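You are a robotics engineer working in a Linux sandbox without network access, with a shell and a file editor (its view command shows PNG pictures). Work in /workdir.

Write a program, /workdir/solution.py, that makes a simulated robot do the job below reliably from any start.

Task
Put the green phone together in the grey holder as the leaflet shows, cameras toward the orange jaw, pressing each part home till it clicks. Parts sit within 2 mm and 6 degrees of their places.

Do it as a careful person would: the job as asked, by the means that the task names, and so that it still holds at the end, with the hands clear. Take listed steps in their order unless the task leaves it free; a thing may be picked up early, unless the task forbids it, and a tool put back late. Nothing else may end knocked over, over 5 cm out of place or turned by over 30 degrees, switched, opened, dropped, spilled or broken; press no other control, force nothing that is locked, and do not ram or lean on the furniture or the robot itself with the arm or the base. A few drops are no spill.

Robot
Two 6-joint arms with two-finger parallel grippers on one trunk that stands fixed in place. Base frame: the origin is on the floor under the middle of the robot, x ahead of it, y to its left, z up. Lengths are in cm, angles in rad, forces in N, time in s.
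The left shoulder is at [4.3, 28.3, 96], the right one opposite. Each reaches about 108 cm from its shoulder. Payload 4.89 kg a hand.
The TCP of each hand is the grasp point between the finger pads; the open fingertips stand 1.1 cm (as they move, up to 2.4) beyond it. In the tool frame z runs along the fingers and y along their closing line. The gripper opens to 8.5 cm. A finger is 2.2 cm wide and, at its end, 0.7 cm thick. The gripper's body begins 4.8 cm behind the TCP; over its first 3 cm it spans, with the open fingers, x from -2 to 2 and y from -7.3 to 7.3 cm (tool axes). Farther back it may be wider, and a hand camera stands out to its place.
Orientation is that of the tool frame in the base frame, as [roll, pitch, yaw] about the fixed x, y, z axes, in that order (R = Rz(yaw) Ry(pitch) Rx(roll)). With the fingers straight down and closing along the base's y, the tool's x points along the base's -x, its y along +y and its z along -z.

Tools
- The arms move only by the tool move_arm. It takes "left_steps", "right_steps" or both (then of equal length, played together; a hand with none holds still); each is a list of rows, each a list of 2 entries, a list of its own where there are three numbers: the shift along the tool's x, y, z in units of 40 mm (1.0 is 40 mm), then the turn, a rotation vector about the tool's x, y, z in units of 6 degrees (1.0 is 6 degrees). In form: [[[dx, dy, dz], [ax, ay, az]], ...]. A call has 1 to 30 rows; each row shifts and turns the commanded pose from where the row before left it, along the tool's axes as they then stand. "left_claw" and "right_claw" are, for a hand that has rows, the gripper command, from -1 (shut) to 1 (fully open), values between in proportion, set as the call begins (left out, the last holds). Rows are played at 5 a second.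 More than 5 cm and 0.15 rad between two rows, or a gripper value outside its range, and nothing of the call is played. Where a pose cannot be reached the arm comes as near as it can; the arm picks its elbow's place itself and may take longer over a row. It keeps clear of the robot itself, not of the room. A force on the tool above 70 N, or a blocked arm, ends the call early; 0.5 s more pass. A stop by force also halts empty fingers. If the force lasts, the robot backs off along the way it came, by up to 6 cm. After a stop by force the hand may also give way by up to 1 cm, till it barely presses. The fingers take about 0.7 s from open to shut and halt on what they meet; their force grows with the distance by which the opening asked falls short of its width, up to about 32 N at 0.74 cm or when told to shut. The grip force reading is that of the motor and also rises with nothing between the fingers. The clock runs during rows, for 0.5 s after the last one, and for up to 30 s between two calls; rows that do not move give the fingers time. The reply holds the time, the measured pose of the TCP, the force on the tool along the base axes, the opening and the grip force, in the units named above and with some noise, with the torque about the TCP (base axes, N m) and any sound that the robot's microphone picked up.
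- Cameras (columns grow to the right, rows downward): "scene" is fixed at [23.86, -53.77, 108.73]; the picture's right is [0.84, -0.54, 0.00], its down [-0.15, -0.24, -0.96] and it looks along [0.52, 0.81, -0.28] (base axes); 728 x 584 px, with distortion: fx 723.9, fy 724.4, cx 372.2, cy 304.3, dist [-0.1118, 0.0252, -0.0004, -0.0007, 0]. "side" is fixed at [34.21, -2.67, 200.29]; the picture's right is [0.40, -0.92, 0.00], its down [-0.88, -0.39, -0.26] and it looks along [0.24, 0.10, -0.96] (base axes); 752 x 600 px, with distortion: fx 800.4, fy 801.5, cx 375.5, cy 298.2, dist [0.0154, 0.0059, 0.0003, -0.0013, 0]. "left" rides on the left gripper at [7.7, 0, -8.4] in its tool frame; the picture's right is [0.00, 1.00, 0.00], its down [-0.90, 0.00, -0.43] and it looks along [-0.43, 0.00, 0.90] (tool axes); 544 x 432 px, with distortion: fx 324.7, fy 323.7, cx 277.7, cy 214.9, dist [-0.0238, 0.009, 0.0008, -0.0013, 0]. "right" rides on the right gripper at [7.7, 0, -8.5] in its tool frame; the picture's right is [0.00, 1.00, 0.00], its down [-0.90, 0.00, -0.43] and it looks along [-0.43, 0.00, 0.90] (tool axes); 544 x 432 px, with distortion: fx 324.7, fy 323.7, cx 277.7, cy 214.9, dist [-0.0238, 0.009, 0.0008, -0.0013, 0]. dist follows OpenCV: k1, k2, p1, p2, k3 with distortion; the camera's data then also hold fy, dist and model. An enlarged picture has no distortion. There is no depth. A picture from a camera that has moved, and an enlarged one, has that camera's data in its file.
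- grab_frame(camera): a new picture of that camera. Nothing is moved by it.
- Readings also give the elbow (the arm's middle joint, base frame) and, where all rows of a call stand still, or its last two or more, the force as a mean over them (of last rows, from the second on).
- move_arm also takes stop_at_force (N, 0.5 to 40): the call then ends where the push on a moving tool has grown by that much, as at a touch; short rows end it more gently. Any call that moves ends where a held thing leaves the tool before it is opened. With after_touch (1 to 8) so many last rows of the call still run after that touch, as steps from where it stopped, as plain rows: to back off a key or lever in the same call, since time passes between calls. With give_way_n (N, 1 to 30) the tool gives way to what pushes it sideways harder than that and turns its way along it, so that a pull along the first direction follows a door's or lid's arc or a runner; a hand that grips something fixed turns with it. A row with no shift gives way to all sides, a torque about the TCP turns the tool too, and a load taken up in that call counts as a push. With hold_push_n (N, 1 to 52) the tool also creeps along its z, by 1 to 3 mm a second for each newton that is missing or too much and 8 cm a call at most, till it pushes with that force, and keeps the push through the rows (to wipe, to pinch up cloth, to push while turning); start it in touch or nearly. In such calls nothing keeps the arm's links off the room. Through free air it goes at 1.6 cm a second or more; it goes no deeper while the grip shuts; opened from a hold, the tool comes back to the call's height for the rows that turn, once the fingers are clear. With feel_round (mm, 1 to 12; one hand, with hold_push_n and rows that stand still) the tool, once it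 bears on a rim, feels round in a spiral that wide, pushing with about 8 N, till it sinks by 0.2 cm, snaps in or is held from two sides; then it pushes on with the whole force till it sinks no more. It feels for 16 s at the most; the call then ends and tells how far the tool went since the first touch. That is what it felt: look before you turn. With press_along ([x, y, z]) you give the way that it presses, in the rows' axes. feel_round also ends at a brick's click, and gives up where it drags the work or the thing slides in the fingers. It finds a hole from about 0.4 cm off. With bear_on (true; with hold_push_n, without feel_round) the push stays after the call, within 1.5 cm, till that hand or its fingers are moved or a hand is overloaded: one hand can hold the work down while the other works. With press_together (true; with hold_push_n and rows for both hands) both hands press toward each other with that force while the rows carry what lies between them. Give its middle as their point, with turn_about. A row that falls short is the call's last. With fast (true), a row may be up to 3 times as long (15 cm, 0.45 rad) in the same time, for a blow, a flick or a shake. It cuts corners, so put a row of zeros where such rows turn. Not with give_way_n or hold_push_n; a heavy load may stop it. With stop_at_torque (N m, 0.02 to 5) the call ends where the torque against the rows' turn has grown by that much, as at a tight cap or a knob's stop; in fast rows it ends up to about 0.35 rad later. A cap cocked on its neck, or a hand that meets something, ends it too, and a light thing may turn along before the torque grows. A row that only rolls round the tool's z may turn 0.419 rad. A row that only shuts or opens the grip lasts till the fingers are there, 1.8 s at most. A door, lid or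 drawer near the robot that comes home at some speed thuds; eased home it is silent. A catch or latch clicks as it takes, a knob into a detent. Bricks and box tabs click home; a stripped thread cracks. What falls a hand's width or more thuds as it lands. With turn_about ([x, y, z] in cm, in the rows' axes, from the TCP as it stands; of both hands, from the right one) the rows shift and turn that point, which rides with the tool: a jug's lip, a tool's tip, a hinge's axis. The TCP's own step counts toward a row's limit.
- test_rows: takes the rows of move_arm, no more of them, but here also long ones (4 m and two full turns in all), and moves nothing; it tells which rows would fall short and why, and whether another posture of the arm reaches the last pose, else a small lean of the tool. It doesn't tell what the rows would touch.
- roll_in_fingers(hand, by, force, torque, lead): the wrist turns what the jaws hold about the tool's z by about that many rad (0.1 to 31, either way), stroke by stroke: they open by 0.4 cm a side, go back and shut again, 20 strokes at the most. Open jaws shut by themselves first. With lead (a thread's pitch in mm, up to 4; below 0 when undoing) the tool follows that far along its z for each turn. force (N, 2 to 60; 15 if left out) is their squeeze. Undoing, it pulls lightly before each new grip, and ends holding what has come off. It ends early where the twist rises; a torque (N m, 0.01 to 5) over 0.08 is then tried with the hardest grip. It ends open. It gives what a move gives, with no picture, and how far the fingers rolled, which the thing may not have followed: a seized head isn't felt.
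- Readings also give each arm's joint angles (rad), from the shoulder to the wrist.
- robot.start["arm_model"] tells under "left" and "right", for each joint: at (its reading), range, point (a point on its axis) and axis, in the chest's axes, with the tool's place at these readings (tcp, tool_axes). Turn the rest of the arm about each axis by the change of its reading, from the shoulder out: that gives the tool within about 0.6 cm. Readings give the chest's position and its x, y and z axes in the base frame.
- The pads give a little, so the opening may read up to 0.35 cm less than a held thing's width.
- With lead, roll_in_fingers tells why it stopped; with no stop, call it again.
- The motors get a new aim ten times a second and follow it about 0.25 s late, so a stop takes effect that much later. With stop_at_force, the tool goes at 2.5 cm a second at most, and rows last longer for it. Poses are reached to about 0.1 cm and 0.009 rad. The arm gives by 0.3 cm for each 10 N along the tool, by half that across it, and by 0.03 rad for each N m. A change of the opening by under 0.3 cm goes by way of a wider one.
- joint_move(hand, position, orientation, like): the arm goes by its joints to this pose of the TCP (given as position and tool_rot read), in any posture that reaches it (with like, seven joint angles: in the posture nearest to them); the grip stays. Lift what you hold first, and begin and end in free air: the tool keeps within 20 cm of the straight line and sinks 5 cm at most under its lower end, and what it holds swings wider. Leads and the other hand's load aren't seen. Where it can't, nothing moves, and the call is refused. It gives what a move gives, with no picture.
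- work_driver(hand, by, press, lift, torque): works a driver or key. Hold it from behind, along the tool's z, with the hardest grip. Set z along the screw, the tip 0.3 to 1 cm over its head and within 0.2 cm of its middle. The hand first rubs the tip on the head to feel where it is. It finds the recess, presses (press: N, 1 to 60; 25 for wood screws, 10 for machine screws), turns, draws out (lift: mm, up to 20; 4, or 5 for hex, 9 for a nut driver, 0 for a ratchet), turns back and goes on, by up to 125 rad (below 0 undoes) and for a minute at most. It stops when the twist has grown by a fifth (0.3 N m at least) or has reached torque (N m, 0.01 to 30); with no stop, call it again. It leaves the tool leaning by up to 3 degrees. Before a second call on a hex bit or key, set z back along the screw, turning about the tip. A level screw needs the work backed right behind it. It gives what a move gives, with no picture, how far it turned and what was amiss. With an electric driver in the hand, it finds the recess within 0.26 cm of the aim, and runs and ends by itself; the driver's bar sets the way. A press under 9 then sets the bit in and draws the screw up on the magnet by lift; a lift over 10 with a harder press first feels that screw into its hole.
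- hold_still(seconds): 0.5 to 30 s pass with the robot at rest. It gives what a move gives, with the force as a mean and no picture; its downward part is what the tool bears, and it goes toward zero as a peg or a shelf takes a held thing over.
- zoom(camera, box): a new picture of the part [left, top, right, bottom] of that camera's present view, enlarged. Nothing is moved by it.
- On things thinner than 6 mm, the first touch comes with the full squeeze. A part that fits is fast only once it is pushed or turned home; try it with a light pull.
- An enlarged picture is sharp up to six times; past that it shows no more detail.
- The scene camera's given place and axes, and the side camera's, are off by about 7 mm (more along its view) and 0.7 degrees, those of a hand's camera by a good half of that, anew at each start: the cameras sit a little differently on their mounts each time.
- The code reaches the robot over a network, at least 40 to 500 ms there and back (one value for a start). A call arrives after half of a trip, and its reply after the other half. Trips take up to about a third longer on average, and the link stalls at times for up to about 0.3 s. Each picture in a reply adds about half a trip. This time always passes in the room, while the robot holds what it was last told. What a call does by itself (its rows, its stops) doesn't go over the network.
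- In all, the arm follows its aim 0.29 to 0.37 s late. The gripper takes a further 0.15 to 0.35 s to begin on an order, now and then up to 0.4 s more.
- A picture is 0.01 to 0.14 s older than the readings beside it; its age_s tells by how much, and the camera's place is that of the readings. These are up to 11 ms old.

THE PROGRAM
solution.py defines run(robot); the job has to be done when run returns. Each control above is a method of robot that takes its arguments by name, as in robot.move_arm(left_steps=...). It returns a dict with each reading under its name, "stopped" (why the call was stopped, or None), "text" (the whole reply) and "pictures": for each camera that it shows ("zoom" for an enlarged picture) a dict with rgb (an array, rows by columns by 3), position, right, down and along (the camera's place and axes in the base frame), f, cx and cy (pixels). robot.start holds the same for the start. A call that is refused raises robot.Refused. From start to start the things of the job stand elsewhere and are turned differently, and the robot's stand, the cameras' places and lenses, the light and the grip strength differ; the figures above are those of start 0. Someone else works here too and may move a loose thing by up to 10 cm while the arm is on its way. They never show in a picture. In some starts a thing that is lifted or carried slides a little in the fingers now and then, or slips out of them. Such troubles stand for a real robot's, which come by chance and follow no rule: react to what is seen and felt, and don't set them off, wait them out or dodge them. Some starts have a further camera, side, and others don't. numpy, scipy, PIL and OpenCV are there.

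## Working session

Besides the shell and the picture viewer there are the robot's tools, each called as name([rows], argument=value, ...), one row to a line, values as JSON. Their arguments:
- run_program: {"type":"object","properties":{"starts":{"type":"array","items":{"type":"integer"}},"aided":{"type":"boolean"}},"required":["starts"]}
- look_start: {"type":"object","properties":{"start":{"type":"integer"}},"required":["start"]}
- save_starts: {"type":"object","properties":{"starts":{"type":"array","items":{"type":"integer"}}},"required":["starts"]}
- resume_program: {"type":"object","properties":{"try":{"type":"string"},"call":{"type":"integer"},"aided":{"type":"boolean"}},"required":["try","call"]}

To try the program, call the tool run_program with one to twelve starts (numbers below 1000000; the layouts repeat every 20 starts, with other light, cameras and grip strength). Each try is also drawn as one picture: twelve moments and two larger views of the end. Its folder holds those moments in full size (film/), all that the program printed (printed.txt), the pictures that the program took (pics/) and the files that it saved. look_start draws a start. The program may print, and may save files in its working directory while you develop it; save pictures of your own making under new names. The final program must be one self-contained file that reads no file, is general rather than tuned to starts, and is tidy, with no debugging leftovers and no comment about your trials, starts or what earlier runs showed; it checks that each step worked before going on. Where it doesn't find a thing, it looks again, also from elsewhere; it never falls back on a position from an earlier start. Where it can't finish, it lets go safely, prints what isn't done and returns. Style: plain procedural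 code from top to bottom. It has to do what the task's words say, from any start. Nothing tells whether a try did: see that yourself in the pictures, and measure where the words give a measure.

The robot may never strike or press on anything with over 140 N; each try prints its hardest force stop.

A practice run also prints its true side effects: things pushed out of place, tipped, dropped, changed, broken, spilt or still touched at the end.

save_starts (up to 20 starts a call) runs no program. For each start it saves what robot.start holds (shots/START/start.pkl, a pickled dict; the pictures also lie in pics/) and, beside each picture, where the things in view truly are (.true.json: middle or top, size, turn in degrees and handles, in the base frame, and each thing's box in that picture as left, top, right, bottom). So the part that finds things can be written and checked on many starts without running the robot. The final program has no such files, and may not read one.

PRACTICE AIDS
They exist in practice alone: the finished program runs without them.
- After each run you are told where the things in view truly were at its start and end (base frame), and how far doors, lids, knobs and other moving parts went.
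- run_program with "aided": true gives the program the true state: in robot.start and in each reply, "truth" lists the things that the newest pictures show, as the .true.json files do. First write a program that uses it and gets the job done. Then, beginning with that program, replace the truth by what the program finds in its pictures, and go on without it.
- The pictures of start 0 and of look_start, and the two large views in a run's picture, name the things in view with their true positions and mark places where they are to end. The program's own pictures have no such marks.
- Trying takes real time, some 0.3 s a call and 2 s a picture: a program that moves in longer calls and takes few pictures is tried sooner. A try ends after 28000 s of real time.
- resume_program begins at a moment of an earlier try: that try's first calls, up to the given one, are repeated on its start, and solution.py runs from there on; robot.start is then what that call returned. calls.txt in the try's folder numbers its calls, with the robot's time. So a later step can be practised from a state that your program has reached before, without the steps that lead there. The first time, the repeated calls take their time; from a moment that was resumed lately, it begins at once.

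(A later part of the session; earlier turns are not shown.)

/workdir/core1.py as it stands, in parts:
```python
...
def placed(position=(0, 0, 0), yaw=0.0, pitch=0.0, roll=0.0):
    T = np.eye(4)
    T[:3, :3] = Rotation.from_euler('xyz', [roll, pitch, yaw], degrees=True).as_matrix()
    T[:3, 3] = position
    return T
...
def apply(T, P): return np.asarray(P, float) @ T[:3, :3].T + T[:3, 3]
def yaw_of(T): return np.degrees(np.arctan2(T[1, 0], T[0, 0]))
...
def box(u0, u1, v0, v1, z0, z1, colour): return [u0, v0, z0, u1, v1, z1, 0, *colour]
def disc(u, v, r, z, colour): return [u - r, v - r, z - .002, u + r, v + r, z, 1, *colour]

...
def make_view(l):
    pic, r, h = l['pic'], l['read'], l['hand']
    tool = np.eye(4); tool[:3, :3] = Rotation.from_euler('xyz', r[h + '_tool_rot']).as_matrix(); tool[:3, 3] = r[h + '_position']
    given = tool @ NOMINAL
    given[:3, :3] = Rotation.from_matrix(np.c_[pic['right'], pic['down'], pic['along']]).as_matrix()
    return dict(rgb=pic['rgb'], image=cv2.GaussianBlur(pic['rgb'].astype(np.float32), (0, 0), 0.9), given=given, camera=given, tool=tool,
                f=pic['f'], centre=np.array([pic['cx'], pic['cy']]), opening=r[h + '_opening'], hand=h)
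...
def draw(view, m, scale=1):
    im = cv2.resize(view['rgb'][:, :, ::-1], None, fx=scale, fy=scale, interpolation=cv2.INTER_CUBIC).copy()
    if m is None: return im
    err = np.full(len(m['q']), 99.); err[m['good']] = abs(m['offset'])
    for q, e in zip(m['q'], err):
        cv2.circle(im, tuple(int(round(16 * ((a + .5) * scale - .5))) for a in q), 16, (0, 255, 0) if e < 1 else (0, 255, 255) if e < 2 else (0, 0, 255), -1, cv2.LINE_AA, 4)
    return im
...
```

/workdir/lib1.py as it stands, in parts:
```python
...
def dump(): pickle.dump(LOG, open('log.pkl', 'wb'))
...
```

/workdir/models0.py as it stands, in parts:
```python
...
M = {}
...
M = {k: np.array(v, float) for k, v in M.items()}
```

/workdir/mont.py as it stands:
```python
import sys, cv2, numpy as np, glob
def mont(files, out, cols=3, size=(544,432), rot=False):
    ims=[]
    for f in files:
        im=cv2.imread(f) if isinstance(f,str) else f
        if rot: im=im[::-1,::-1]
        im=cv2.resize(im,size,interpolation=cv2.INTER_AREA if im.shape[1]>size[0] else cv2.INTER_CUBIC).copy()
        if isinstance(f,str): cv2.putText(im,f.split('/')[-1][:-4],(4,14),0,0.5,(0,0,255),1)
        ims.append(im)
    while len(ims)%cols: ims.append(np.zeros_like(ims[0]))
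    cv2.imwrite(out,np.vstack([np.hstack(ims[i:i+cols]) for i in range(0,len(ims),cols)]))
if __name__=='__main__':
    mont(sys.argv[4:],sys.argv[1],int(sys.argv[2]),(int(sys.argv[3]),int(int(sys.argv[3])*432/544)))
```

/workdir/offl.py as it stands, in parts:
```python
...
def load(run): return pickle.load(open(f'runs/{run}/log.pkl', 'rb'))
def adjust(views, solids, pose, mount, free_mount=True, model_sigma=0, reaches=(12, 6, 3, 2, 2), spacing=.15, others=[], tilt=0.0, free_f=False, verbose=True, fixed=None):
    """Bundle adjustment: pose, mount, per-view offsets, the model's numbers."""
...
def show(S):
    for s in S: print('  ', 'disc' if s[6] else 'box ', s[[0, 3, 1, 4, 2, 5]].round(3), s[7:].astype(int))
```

View /workdir/my/m1.png

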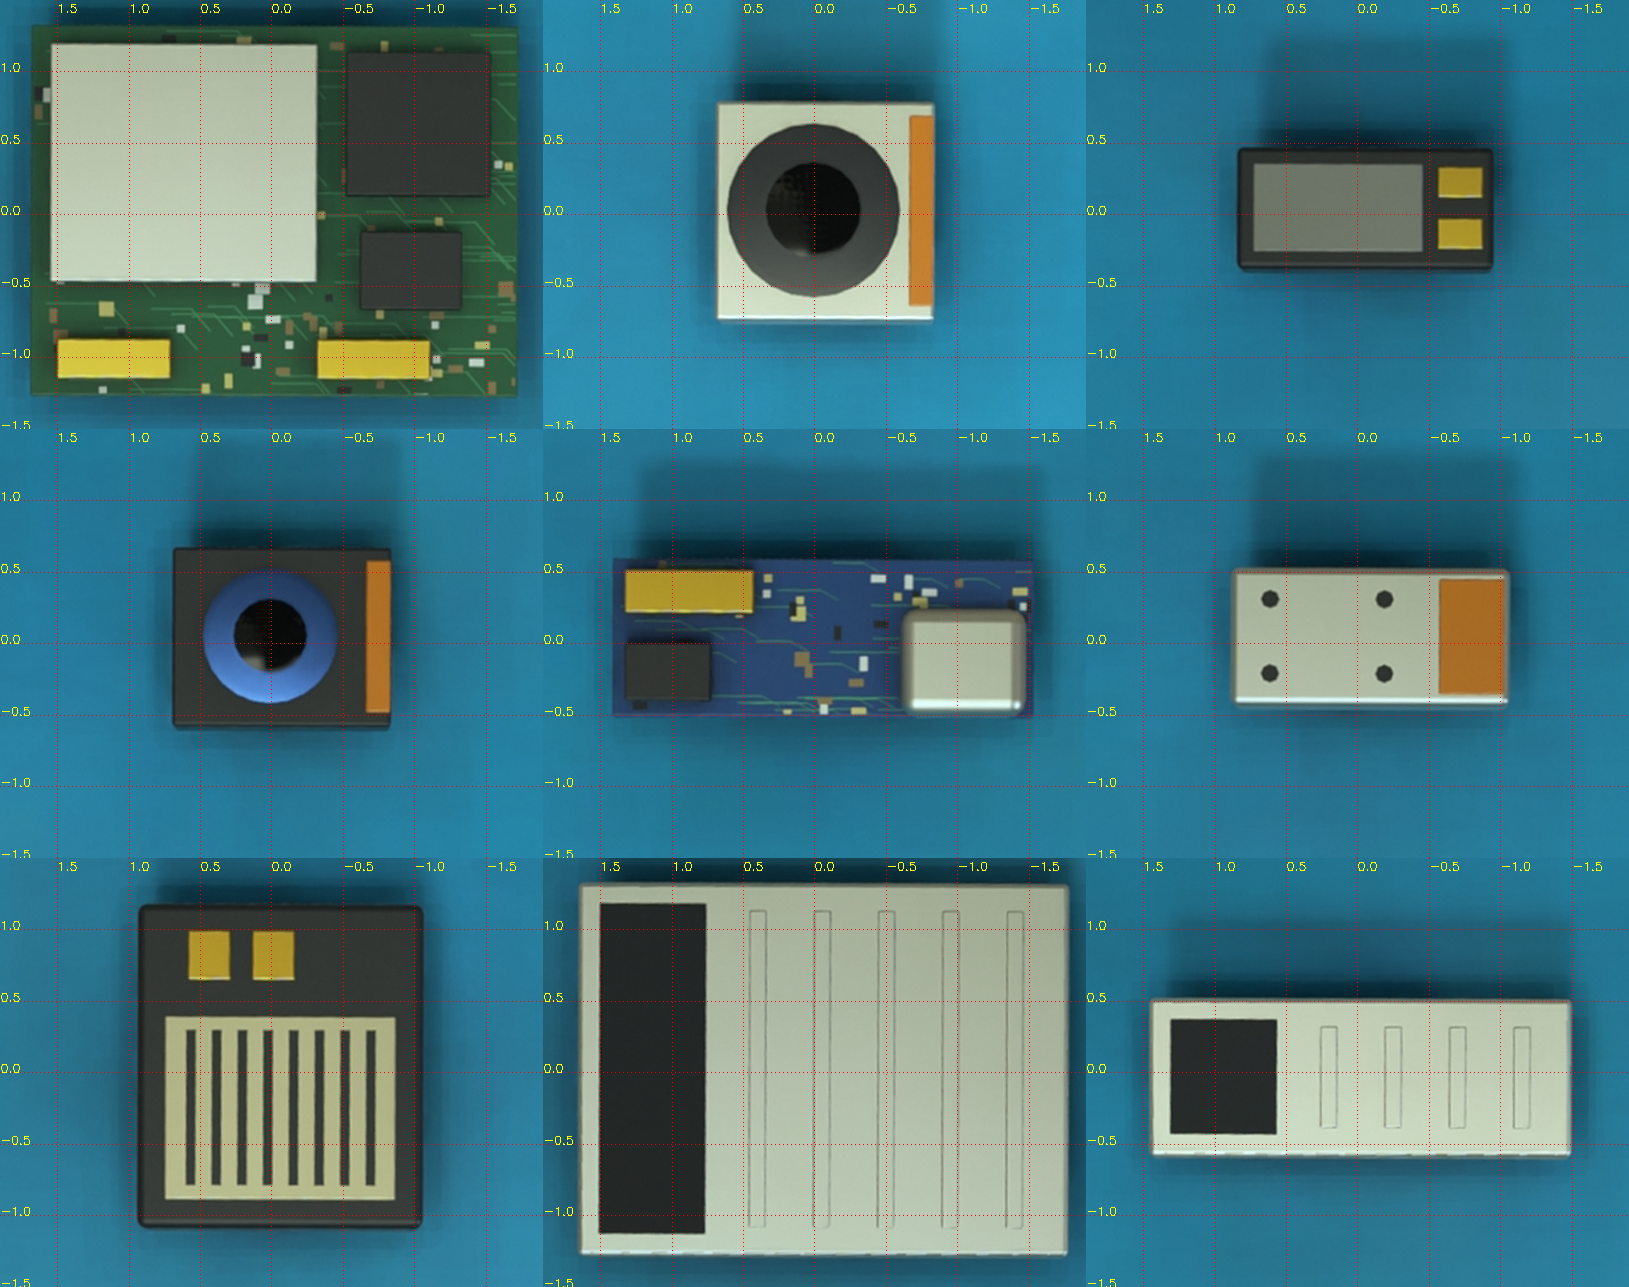

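View /workdir/my/m2.png

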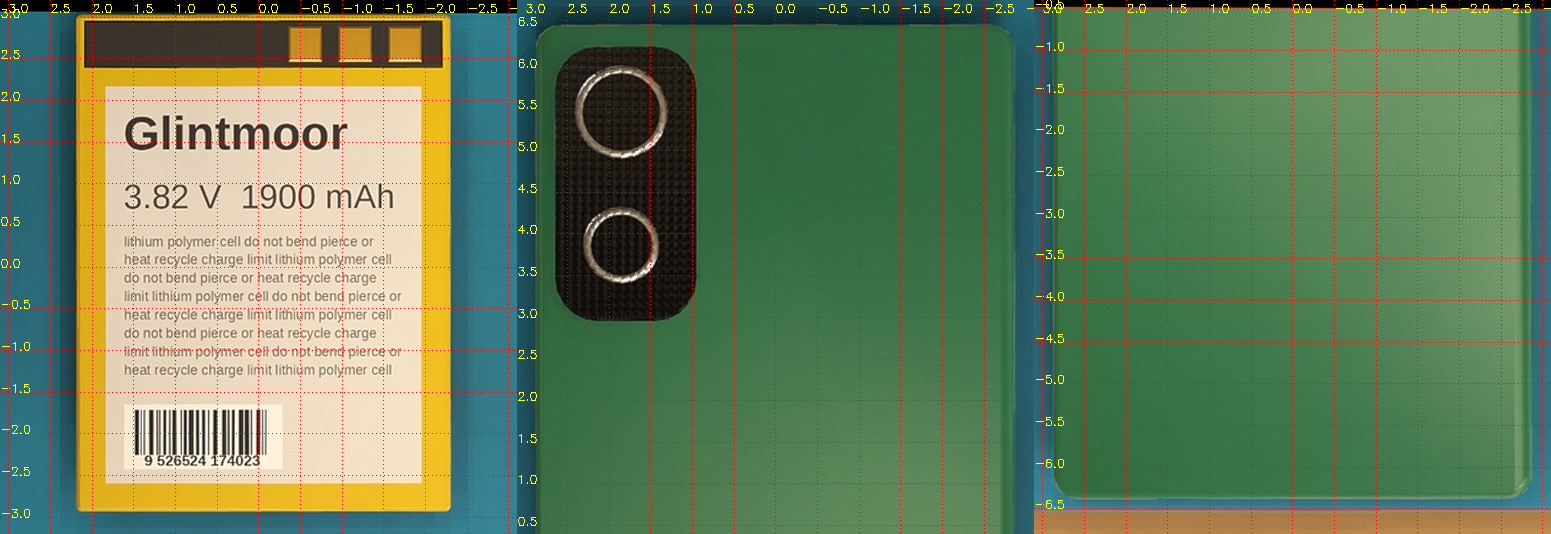

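```bash
cd /workdir; cat > models1.py <<'EOF'
from core1 import *
BLACK, STEEL, GOLD, COPPER = (48, 48, 48), (185, 185, 178), (205, 160, 45), (200, 115, 35)
def mark(u0, u1, v0, v1, z, c): return box(u0, u1, v0, v1, z - .01, z, c)
P = {}
P['main board'] = [box(-1.3, 1.3, -1.7, 1.7, 0, .15, (42, 92, 52)), box(-.49, 1.17, -.29, 1.56, .15, .3, STEEL), box(.1, 1.11, -1.51, -.51, .15, .27, BLACK), box(-.69, -.15, -1.31, -.61, .15, .25, BLACK), box(-1.17, -.9, .73, 1.52, .15, .27, GOLD), box(-1.17, -.9, -1.09, -.31, .15, .27, GOLD)]
P['main camera'] = [box(-.76, .76, -.76, .76, 0, .5, STEEL), disc(0, .09, .6, .55, BLACK), mark(-.66, .67, -.76, -.59, .52, COPPER)]
P['earpiece'] = [box(-.43, .43, -.9, .9, 0, .45, BLACK), mark(-.3, .31, -.4, .78, .46, (115, 115, 108)), mark(.08, .29, -.82, -.51, .46, GOLD), mark(-.29, -.08, -.82, -.51, .46, GOLD)]
P['wide camera'] = [box(-.63, .63, -.76, .76, 0, .45, BLACK), disc(0, .09, .47, .49, (65, 105, 180)), disc(0, .09, .255, .5, (25, 25, 25)), mark(-.53, .53, -.76, -.59, .47, COPPER)]
P['usb board'] = [box(-.55, .55, -1.47, 1.47, 0, .12, (35, 65, 115)), box(.18, .47, .49, 1.38, .12, .27, GOLD), box(-.44, -.03, .78, 1.38, .12, .25, BLACK), box(-.53, .19, -1.41, -.56, .12, .26, STEEL)]
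P['vibration motor'] = [box(-.48, .48, -.975, .975, 0, .4, STEEL), mark(-.4, .41, -.94, -.48, .41, COPPER)] + [disc(u, v, .065, .405, BLACK) for u in (-.26, .26) for v in (-.1, .7)]
P['loudspeaker'] = [box(-1.13, 1.13, -1., 1., 0, .5, BLACK), mark(-.93, .34, -.8, .8, .51, (175, 170, 135)), mark(.61, .94, .36, .64, .51, GOLD), mark(.61, .94, -.09, .19, .51, GOLD)] + [mark(-.83, .25, v - .033, v + .033, .515, BLACK) for v in np.arange(8) * .18 - .63]
P['board cover'] = [box(-1.3, 1.3, -1.71, 1.71, 0, .2, STEEL), mark(-1.15, 1.15, .83, 1.57, .205, (38, 38, 40))]
P['port cover'] = [box(-.55, .55, -1.475, 1.475, 0, .2, STEEL), mark(-.4, .4, .59, 1.34, .205, (38, 38, 40))]
P['slim battery'] = [box(-2.98, 2.98, -2.25, 2.25, 0, .45, (225, 175, 35)), mark(-2.65, 2.12, -1.9, 1.9, .455, (225, 215, 200)), mark(2.34, 2.92, -2.15, 2.15, .46, BLACK)] + [mark(2.42, 2.82, v - .2, v + .2, .47, (215, 145, 40)) for v in (-.5, -1.1, -1.7)]
P['green back shell'] = [box(-6.46, 6.46, -2.88, 2.88, 0, .75, (55, 120, 70)), mark(2.9, 6.2, .98, 2.66, .8, (30, 28, 26))]
P = {k: np.array(v, float) for k, v in P.items()}
EOF
cat > fit3.py <<'EOF'
from offl import *
from models1 import P
from models0 import M
mL, mR, S = pickle.load(open('my/cal1.pkl', 'rb'))
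L7 = load('007_start1'); L5 = load('005_start1')
T = {'main board':(62.92,-13.82),'main camera':(73.92,-13.48),'earpiece':(68.33,-23.85),'wide camera':(68.53,-18.48),'usb board':(73.54,-24.06),'vibration motor':(73.73,-18.69),'loudspeaker':(68.73,-13.27),'board cover':(62.62,-21.86),'port cover':(57.56,-18.02),'slim battery':(75.45,20.45),'green back shell':(62.45,20.42)}
ims=[]; out={}
for n,(x,y) in T.items():
    V=[make_view(l) for l in L7 if l['tag']==n]; left=V[0]['hand']=='left'
    fixed=np.zeros((len(P[n]),6),bool); fixed[0,2]=True; fixed[1:,2]=True
    pose,_,S,ms=adjust(V,P[n],placed((x,y,74.62 if 'shell' in n else 75.22),.25 if left else -2),mL if left else mR,free_mount=False,model_sigma=.04,spacing=.3 if left else .08,reaches=(8,5,4,3,2,2),verbose=False,fixed=fixed)
    c=(S[0,:3]+S[0,3:6])/2; c[2]=0; S[:,:3]-=c; S[:,3:6]-=c
    print(n,apply(pose,c),round(yaw_of(pose),2),[(int((abs(m['offset'])<1).sum()),m['seen']) for m in ms]); show(S[:7]); out[n]=S
    ims.append(draw(V[0],ms[0]))
V=[make_view(l) for l in L5 if l['tag']=='holder']
fixed=np.zeros((len(M['holder']),6),bool); fixed[0,2]=True
pose,_,S,ms=adjust(V,M['holder'],placed((70.04,-.03,74.03),0),mL,free_mount=False,model_sigma=.04,spacing=.2,reaches=(12,8,5,4,3,2,2),fixed=fixed); show(S)
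ims.append(draw(V[1],ms[1]))
mont(ims,'my/m1.png',4,(408,324))
pickle.dump(out,open('my/parts_fit.pkl','wb'))
EOF
python3 fit3.py
```

```text
main board [ 62.936 -13.817  75.285] -2.2 [(288, 376), (338, 373), (268, 339), (260, 344)]
   box  [-1.307  1.307 -1.721  1.721 -0.     0.126] [42 92 52]
   box  [-0.503  1.152 -0.297  1.565  0.15   0.263] [185 185 178]
   box  [ 0.092  1.116 -1.518 -0.505  0.15   0.261] [48 48 48]
   box  [-0.707 -0.153 -1.319 -0.601  0.15   0.251] [48 48 48]
   box  [-1.19  -0.918  0.723  1.517  0.15   0.26 ] [205 160  45]
   box  [-1.191 -0.918 -1.1   -0.303  0.15   0.261] [205 160  45]
main camera [ 73.946 -13.468  75.233] -2.17 [(143, 148), (105, 129), (126, 145), (142, 146)]
   box  [-0.769  0.769 -0.764  0.764  0.     0.484] [185 185 178]
   disc [-0.609  0.612 -0.53   0.69   0.533  0.535] [48 48 48]
   box  [-0.667  0.67  -0.765 -0.588  0.516  0.526] [200 115  35]
earpiece [ 68.334 -23.842  75.25 ] -2.24 [(136, 140), (131, 140), (117, 117), (117, 118)]
   box  [-0.424  0.424 -0.898  0.898  0.     0.387] [48 48 48]
   box  [-0.31   0.307 -0.403  0.784  0.419  0.429] [115 115 108]
   box  [ 0.071  0.288 -0.823 -0.507  0.42   0.43 ] [205 160  45]
   box  [-0.29  -0.074 -0.825 -0.508  0.42   0.43 ] [205 160  45]
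wide camera [ 68.548 -18.455  75.229] -2.22 [(146, 149), (141, 149), (146, 146), (143, 144)]
   box  [-0.629  0.629 -0.764  0.764  0.     0.413] [48 48 48]
   disc [-0.47   0.467 -0.39   0.548  0.48   0.482] [ 65 105 180]
   disc [-0.254  0.253 -0.175  0.332  0.49   0.492] [25 25 25]
   box  [-0.535  0.531 -0.764 -0.593  0.452  0.462] [200 115  35]
usb board [ 73.538 -24.046  75.224] -2.23 [(129, 166), (168, 184), (132, 150), (113, 118)]
   box  [-0.549  0.549 -1.477  1.477 -0.     0.149] [ 35  65 115]
   box  [0.176 0.448 0.483 1.377 0.12  0.312] [205 160  45]
   box  [-0.453 -0.028  0.783  1.38   0.12   0.307] [48 48 48]
   box  [-0.494  0.185 -1.42  -0.563  0.12   0.268] [185 185 178]
vibration motor [ 73.741 -18.671  75.244] -2.2 [(130, 136), (136, 136), (130, 130), (112, 112)]
   box  [-0.484  0.484 -0.975  0.975  0.     0.363] [185 185 178]
   box  [-0.412  0.403 -0.939 -0.481  0.386  0.396] [200 115  35]
   disc [-0.318 -0.203 -0.158 -0.043  0.393  0.395] [48 48 48]
   disc [-0.318 -0.203  0.642  0.757  0.392  0.394] [48 48 48]
   disc [ 0.203  0.318 -0.158 -0.043  0.393  0.395] [48 48 48]
   disc [0.203 0.318 0.642 0.757 0.392 0.394] [48 48 48]
loudspeaker [ 68.772 -13.256  75.224] -2.22 [(443, 450), (425, 425), (413, 414), (397, 426)]
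   box  [-1.121  1.121 -1.001  1.001  0.     0.445] [48 48 48]
   box  [-0.958  0.328 -0.808  0.808  0.484  0.494] [175 170 135]
   box  [0.583 0.93  0.354 0.648 0.494 0.504] [205 160  45]
   box  [ 0.583  0.929 -0.096  0.199  0.497  0.507] [205 160  45]
   box  [-0.856  0.232 -0.668 -0.6    0.496  0.506] [48 48 48]
   box  [-0.856  0.232 -0.488 -0.42   0.497  0.507] [48 48 48]
   box  [-0.856  0.232 -0.308 -0.24   0.496  0.506] [48 48 48]
board cover [ 62.622 -21.832  75.211] -2.19 [(222, 222), (149, 185), (219, 219), (221, 228)]
   box  [-1.304  1.304 -1.717  1.717 -0.     0.192] [185 185 178]
   box  [-1.164  1.156  0.825  1.573  0.204  0.214] [38 38 40]
port cover [ 57.564 -18.031  75.217] -2.15 [(138, 138), (124, 138), (116, 129), (91, 104)]
   box  [-0.538  0.538 -1.471  1.471 -0.     0.207] [185 185 178]
   box  [-0.418  0.389  0.587  1.334  0.218  0.228] [38 38 40]
slim battery [75.446 20.455 75.246] 0.28 [(172, 172), (152, 157), (172, 172), (172, 172), (169, 172)]
   box  [-2.99   2.99  -2.25   2.25   0.     0.399] [225 175  35]
   box  [-2.649  2.129 -1.899  1.899  0.418  0.428] [225 215 200]
   box  [ 2.351  2.914 -2.152  2.153  0.416  0.426] [48 48 48]
   box  [ 2.411  2.841 -0.7   -0.3    0.427  0.437] [215 145  40]
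   box  [ 2.41   2.842 -1.301 -0.899  0.43   0.44 ] [215 145  40]
   box  [ 2.412  2.843 -1.9   -1.499  0.43   0.44 ] [215 145  40]
green back shell [62.484 20.413 74.534] 0.28 [(53, 59), (89, 97), (52, 57), (85, 94), (55, 57), (80, 92), (37, 58), (66, 91), (67, 67), (91, 105)]
   box  [-6.479  6.479 -2.902  2.902  0.     0.741] [ 55 120  70]
   box  [2.88  6.191 0.948 2.65  0.798 0.808] [30 28 26]
12 2752 2902 med 1.36 pose [70.008 -0.005 74.015] 0.05 mount [ 0.024 -0.186 -0.057 -0.005  0.003 -0.001] f 0.0
8 2688 2882 med 1.17 pose [70.004 -0.005 74.011] 0.06 mount [ 0.024 -0.186 -0.057 -0.005  0.003 -0.001] f 0.0
5 2624 2885 med 0.26 pose [70.001 -0.015 74.005] 0.06 mount [ 0.024 -0.186 -0.057 -0.005  0.003 -0.001] f 0.0
4 2677 3017 med 0.2 pose [70.001 -0.015 74.009] 0.07 mount [ 0.024 -0.186 -0.057 -0.005  0.003 -0.001] f 0.0
3 2656 3017 med 0.17 pose [69.998 -0.015 74.012] 0.08 mount [ 0.024 -0.186 -0.057 -0.005  0.003 -0.001] f 0.0
2 2634 2996 med 0.15 pose [69.999 -0.015 74.013] 0.08 mount [ 0.024 -0.186 -0.057 -0.005  0.003 -0.001] f 0.0
2 2631 3003 med 0.13 pose [70.    -0.015 74.013] 0.08 mount [ 0.024 -0.186 -0.057 -0.005  0.003 -0.001] f 0.0
view offsets rms [0.019 0.015 0.009]
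   box  [-9.29   9.307 -4.19   4.193  0.     0.523] [100  98  95]
   box  [-6.525  6.507 -1.973  1.991  0.602  1.957] [52 50 47]
   box  [ 6.544  7.41  -3.499  3.497  0.597  2.164] [225 100  30]
   box  [ 6.711  7.433 -3.495  3.49   2.229  2.293] [225 100  30]
   box  [5.302 6.529 2.937 3.49  0.61  2.151] [225 100  30]
   box  [5.3   6.53  3.08  3.496 2.15  2.305] [225 100  30]
   box  [ 5.305  6.551 -3.5   -2.929  0.604  2.128] [225 100  30]
   box  [ 5.3    6.53  -3.496 -3.08   2.15   2.297] [225 100  30]
   box  [-7.422 -6.527 -3.496  3.49   0.584  2.115] [225 215 200]
   box  [-7.429 -6.68  -3.495  3.49   2.15   2.284] [225 215 200]
   box  [-6.53  -5.3    2.939  3.49   0.59   2.154] [225 215 200]
   box  [-6.532 -5.31   3.08   3.49   2.15   2.291] [225 215 200]
   box  [-6.53  -5.302 -3.501 -2.925  0.594  2.104] [225 215 200]
   box  [-6.575 -5.308 -3.493 -3.08   2.129  2.297] [225 215 200]
```

View /workdir/my/m1.png

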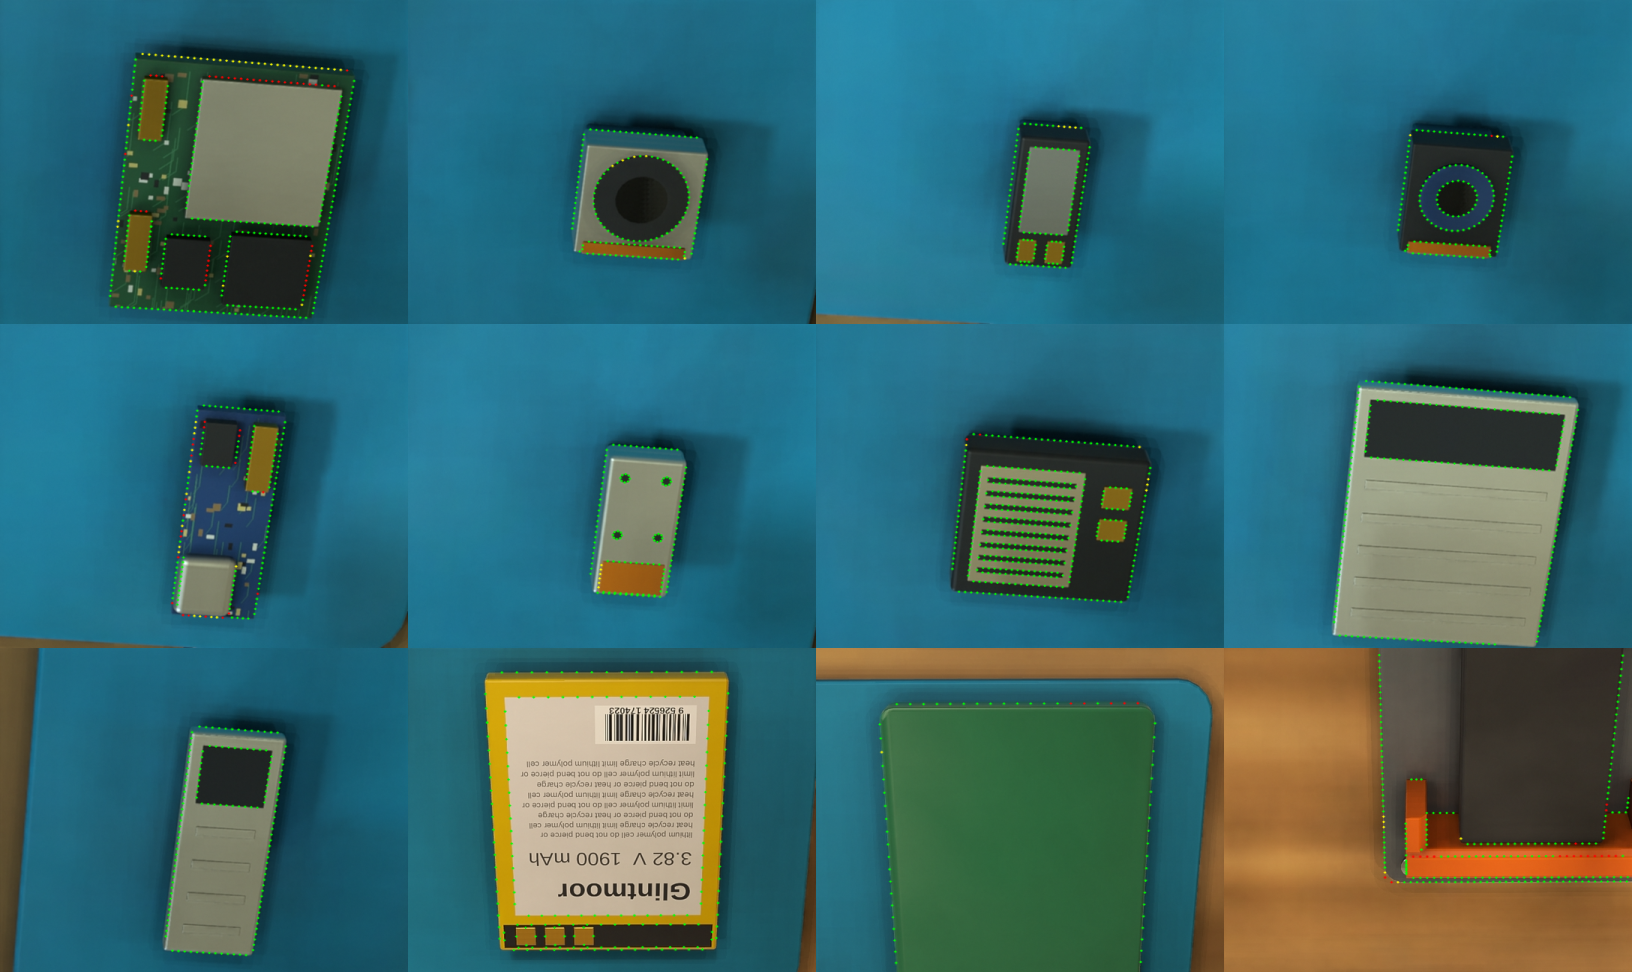

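```bash
cd /workdir && ls -la && cat lib1.py && cat core1.py
```

```text
total 124
drwxr-xr-x  7 agent agent 4096 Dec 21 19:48 .
drwxr-xr-x 22 root  root  4096 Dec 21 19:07 ..
-rw-r--r--  1 agent agent  926 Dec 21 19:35 an3.py
-rw-r--r--  1 agent agent  880 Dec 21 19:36 an3b.py
-rw-r--r--  1 agent agent 2510 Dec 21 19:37 an4.py
-rw-r--r--  1 agent agent 1108 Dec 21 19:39 an5.py
-rw-r--r--  1 agent agent  738 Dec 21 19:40 an6.py
-rw-r--r--  1 agent agent 2366 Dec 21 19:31 ba1.py
-rw-r--r--  1 agent agent 7226 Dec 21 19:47 core1.py
-rw-r--r--  1 agent agent 1455 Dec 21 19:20 exp1.py
-rw-r--r--  1 agent agent 1759 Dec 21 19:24 exp2.py
-rw-r--r--  1 agent agent  966 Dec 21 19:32 exp3.py
-rw-r--r--  1 agent agent 1605 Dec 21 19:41 exp4.py
-rw-r--r--  1 agent agent  891 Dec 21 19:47 fit1.py
-rw-r--r--  1 agent agent 1163 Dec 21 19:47 fit2.py
-rw-r--r--  1 agent agent 1504 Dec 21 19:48 fit3.py
-rw-r--r--  1 agent agent 2354 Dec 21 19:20 lib0.py
-rw-r--r--  1 agent agent 3000 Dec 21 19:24 lib1.py
-rw-r--r--  1 agent agent 1577 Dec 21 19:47 models0.py
-rw-r--r--  1 agent agent 2297 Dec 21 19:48 models1.py
-rw-r--r--  1 agent agent  712 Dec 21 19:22 mont.py
drwxr-xr-x  2 agent agent 4096 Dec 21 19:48 my
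-rw-r--r--  1 agent agent 3069 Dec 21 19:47 offl.py
drwxr-xr-x  2 agent agent 4096 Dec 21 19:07 pics
drwxr-xr-x  8 agent agent 4096 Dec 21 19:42 runs
drwxr-xr-x 22 agent agent 4096 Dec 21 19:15 shots
-rw-r--r--  1 agent agent 4605 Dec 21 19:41 solution.py
drwxr-xr-x  3 agent agent 4096 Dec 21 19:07 start0
-rw-r--r--  1 agent agent 2287 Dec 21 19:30 vis0.py
import numpy as np, cv2, pickle, time
from scipy.spatial.transform import Rotation as Rot
np.set_printoptions(suppress=True, linewidth=200)
DOWN = np.diag([-1., 1., -1.])
def rz(a): return Rot.from_euler('z', a, degrees=True).as_matrix()
def ry(a): return Rot.from_euler('y', a, degrees=True).as_matrix()
def rx(a): return Rot.from_euler('x', a, degrees=True).as_matrix()
def pose(r, h): return np.array(r[h + '_position'], float), Rot.from_euler('xyz', r[h + '_tool_rot']).as_matrix()
def rows_between(p0, R0, p1, R1, step=3.0, turn=0.13):
    rv = Rot.from_matrix(R0.T @ R1).as_rotvec()
    n = max(1, int(np.ceil(max(np.linalg.norm(p1 - p0) / step, np.linalg.norm(rv) / turn))))
    rows = []; R = R0
    for i in range(n):
        rows.append([(R.T @ (p1 - p0) / n / 4).tolist(), (rv / n / np.radians(6)).tolist()])
        R = R @ Rot.from_rotvec(rv / n).as_matrix()
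    return rows
ZERO = [[0, 0, 0], [0, 0, 0]]
S = {}
LOG = []
CMD = {}
def init(robot):
    S['r'] = robot.start
    for h in ('left', 'right'): CMD[h] = pose(robot.start, h)
def go(robot, h, p, R, claw=None, still=1, step=3.0, quiet=False, **kw):
    p0, R0 = CMD[h]; p = np.array(p, float)
    rows = rows_between(p0, R0, p, R, step) + [ZERO] * still
    a = {h + '_steps': rows}
    if claw is not None: a[h + '_claw'] = claw
    r = robot.move_arm(**a, **kw); S['r'] = r
    q, Q = pose(r, h)
    CMD[h] = (p, R) if not r['stopped'] else (q, R)
    if not quiet: print('go', h[0], np.round(p, 2), 'at', q, 'err', np.round(q - p, 3), np.round(Rot.from_matrix(Q @ R.T).as_rotvec(), 4), 't', r['time'], 'F', r[h + '_wrist_force'], 'open', r[h + '_opening'], r[h + '_grasp_force'], r['stopped'], r.get('sound', ''))
    return r
def proj(pic, P):
    d = np.atleast_2d(P) - pic['position']
    z = d @ pic['along']
    return np.c_[pic['cx'] + pic['f'] * (d @ pic['right']) / z, pic['cy'] + pic['f'] * (d @ pic['down']) / z]
def zoom_at(robot, h, P, size, tag):
    if h in ('left', 'right'):
        p, R = pose(S['r'], h)
        c = dict(position=p + R @ [7.7, 0, -8.4], right=R @ [0, 1, 0], down=R @ [-0.902, 0, -0.4316], along=R @ [-0.4316, 0, 0.902], f=324.7, cx=277.7, cy=214.9)
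        W, H = 544, 432
    else:
        c = robot.start['pictures'][h] if 'scene' not in S else S['scene']; H, W = c['rgb'].shape[:2]
    u, v = proj(c, P)[0]
    w = max(W / 6 + 1, size * c['f'] / ((np.array(P) - c['position']) @ c['along'])); w = min(w, W - 1); hh = w * H / W
    l = np.clip(u - w / 2, 0, W - w); t = np.clip(v - hh / 2, 0, H - hh)
    z = robot.zoom(camera=h, box=[int(l), int(t), int(l + w), int(t + hh)])
    pic = z['pictures']['zoom']
    LOG.append(dict(tag=tag, pic=pic, read={k: v for k, v in S['r'].items() if k not in ('pictures', 'truth')}, hand=h, truth=z.get('truth')))
    return pic
def dump(): pickle.dump(LOG, open('log.pkl', 'wb'))
def aim(P, R, d):
    """tool place at which the camera's axis meets P at distance d"""
    return np.array(P) - R @ ([7.7, 0, -8.4] + d * np.array([-0.4316, 0, 0.902]))
import numpy as np, cv2, pickle
from scipy.spatial.transform import Rotation
from scipy.optimize import least_squares
np.set_printoptions(suppress=True, linewidth=200, precision=3)

def placed(position=(0, 0, 0), yaw=0.0, pitch=0.0, roll=0.0):
    T = np.eye(4)
    T[:3, :3] = Rotation.from_euler('xyz', [roll, pitch, yaw], degrees=True).as_matrix()
    T[:3, 3] = position
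    return T
def nudged(T, d):
    """T shifted by d[:3] and turned by d[3:], both in its own axes."""
    D = np.eye(4); D[:3, :3] = cv2.Rodrigues(np.array(d[3:6], float))[0]; D[:3, 3] = d[:3]
    return T @ D
def apply(T, P): return np.asarray(P, float) @ T[:3, :3].T + T[:3, 3]
def yaw_of(T): return np.degrees(np.arctan2(T[1, 0], T[0, 0]))
inv = np.linalg.inv
def box(u0, u1, v0, v1, z0, z1, colour): return [u0, v0, z0, u1, v1, z1, 0, *colour]
def disc(u, v, r, z, colour): return [u - r, v - r, z - .002, u + r, v + r, z, 1, *colour]

NOMINAL = np.eye(4); NOMINAL[:3, :3] = np.array([[0, 1, 0], [-.9026, 0, -.4305], [-.4305, 0, .9026]]).T; NOMINAL[:3, 3] = [7.7, 0, -8.45]
def make_view(l):
    pic, r, h = l['pic'], l['read'], l['hand']
    tool = np.eye(4); tool[:3, :3] = Rotation.from_euler('xyz', r[h + '_tool_rot']).as_matrix(); tool[:3, 3] = r[h + '_position']
    given = tool @ NOMINAL
    given[:3, :3] = Rotation.from_matrix(np.c_[pic['right'], pic['down'], pic['along']]).as_matrix()
    return dict(rgb=pic['rgb'], image=cv2.GaussianBlur(pic['rgb'].astype(np.float32), (0, 0), 0.9), given=given, camera=given, tool=tool,
                f=pic['f'], centre=np.array([pic['cx'], pic['cy']]), opening=r[h + '_opening'], hand=h)
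def project(view, P, camera=None):
    d = apply(inv(view['camera'] if camera is None else camera), P)
    return view['centre'] + view['f'] * d[..., :2] / d[..., 2:]
def cast(view, pixels, scene):
    """What each pixel shows: distance, colour, and which solid of which thing."""
    rays = np.c_[(pixels - view['centre']) / view['f'], np.ones(len(pixels))]
    depth = np.full(len(pixels), np.inf); colour = np.full((len(pixels), 3), np.nan); owner = np.full((len(pixels), 2), -1)
    for k, (solids, pose) in enumerate(scene):
        T = inv(pose) @ view['camera']
        d = rays @ T[:3, :3].T + 1e-12
        a, b = (solids[:, :3] - T[:3, 3]) / d[:, None], (solids[:, 3:6] - T[:3, 3]) / d[:, None]
        near = np.minimum(a, b); enter = near.max(2)
        hit = (enter <= np.maximum(a, b).min(2)) & (enter > 0)
        for j in np.flatnonzero(solids[:, 6]):
            off = T[:2, 3] + enter[:, j, None] * d[:, :2] - (solids[j, :2] + solids[j, 3:5]) / 2
            hit[:, j] &= np.hypot(*off.T) < (solids[j, 3] - solids[j, 0]) / 2
        enter[~hit] = np.inf
        first = enter.argmin(1); rows = np.arange(len(first))
        closer = enter[rows, first] < depth
        shade = np.where(near[rows, first].argmax(1) == 2, 1.0, 0.7)
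        depth[closer] = enter[rows, first][closer]
        colour[closer] = (solids[first, 7:] * shade[:, None])[closer]
        owner[closer] = np.c_[np.full(len(first), k), first][closer]
    return depth, colour, owner
def outline(solids, spacing):
    """Points along the solids' level edges: solid, place in its box as fractions, direction."""
    found = []
    for j, s in enumerate(solids):
        size = s[3:6] - s[:3]
        if s[6]:
            for a in np.linspace(0, 2 * np.pi, int(np.pi * size[0] / spacing) + 4, endpoint=False):
                found.append([j, .5 + .5 * np.cos(a), .5 + .5 * np.sin(a), 1, -np.sin(a), np.cos(a), 0])
            continue
        for level in ((1, 0) if size[2] > .05 else (1,)):
            for axis in (0, 1):
                n = int(size[axis] / spacing + .5)
                for t in (np.arange(n) + 1) / (n + 1):
                    for side in (0, 1):
                        found.append([j, *((t, side) if axis == 0 else (side, t)), level, 1 - axis, axis, 0])
    found = np.array(found)
    return found[:, 0].astype(int), found[:, 1:4], found[:, 4:]
def match_edges(view, solids, pose, others, reach, spacing):
    index, frac, along = outline(solids, spacing)
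    points = solids[index, :3] + frac * (solids[index, 3:6] - solids[index, :3])
    world = apply(pose, points)
    q = project(view, world)
    t = project(view, apply(pose, points + .01 * along)) - q
    t /= np.linalg.norm(t, axis=1)[:, None]
    n = t[:, ::-1] * [1, -1]
    h, w = view['image'].shape[:2]
    keep = np.flatnonzero(((q > 4) & (q < [w - 5, h - 5])).all(1))
    index, frac, points, world, q, t, n = (a[keep] for a in (index, frac, points, world, q, t, n))
    if not len(q): return None
    depth = apply(inv(view['camera']), world)[:, 2]
    scene = [(solids, pose)] + others
    (da, ca, oa), (db, cb, ob) = cast(view, q + .6 * n, scene), cast(view, q - .6 * n, scene)
    mine = lambda d, o: (o[:, 0] == 0) & (o[:, 1] == index) & (abs(d - depth) < .06 + 3 * depth / view['f'])
    step = ca - cb
    blind = np.isnan(step[:, 0])
    size = np.linalg.norm(np.nan_to_num(step), axis=1)
    ok = (mine(da, oa) | mine(db, ob)) & (oa != ob).any(1) & (np.minimum(da, db) > depth - .3) & (blind | (size > 35)) & ~(ca[:, 0] < 0) & ~(cb[:, 0] < 0)
    index, frac, points, q, t, n, step, blind, size = (a[ok] for a in (index, frac, points, q, t, n, step, blind, size))
    if not len(q): return None
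    s = np.arange(-reach - 1.5, reach + 1.6, .5)
    profile = 0
    for k in (-1.5, 0, 1.5):
        at = (q[:, None] + s[None, :, None] * n[:, None] + k * t[:, None]).astype(np.float32)
        profile = profile + cv2.remap(view['image'], at[..., 0], at[..., 1], cv2.INTER_LINEAR, borderMode=cv2.BORDER_REPLICATE) / 3
    slope = (profile[:, 4:] - profile[:, :-4]) / 2
    way = np.nan_to_num(step) / np.maximum(size, 1)[:, None]
    strength = np.where(blind[:, None], np.linalg.norm(slope, axis=2), (slope * way[:, None]).sum(2))
    peak = (strength[:, 1:-1] >= strength[:, :-2]) & (strength[:, 1:-1] > strength[:, 2:])
    s = s[3:-3]
    best = (np.sqrt(np.maximum(strength[:, 1:-1], 0)) * peak * np.exp(-.5 * (s / reach) ** 2)).argmax(1)
    rows = np.arange(len(q))
    a, b, c = (strength[rows, best + k] for k in range(3))
    offset = s[best] + .25 * (a - c) / np.minimum(a - 2 * b + c, -1e-6)
    good = peak[rows, best] & (b > 2.0)
    return dict(index=index[good], frac=frac[good], points=points[good], at=(q + offset[:, None] * n)[good], normal=n[good], offset=offset[good], seen=len(q), strength=b[good], q=q, good=good, blind=blind[good])
def draw(view, m, scale=1):
    im = cv2.resize(view['rgb'][:, :, ::-1], None, fx=scale, fy=scale, interpolation=cv2.INTER_CUBIC).copy()
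    if m is None: return im
    err = np.full(len(m['q']), 99.); err[m['good']] = abs(m['offset'])
    for q, e in zip(m['q'], err):
        cv2.circle(im, tuple(int(round(16 * ((a + .5) * scale - .5))) for a in q), 16, (0, 255, 0) if e < 1 else (0, 255, 255) if e < 2 else (0, 0, 255), -1, cv2.LINE_AA, 4)
    return im
def ortho(view, pose, z, ur, vr, res):
    U, V = np.meshgrid(np.arange(ur[1], ur[0], -res), np.arange(vr[1], vr[0], -res), indexing='ij')
    q = project(view, apply(pose, np.stack([U, V, np.full_like(U, z)], -1))).astype(np.float32)
    return cv2.remap(view['rgb'], q[..., 0], q[..., 1], cv2.INTER_CUBIC)
```

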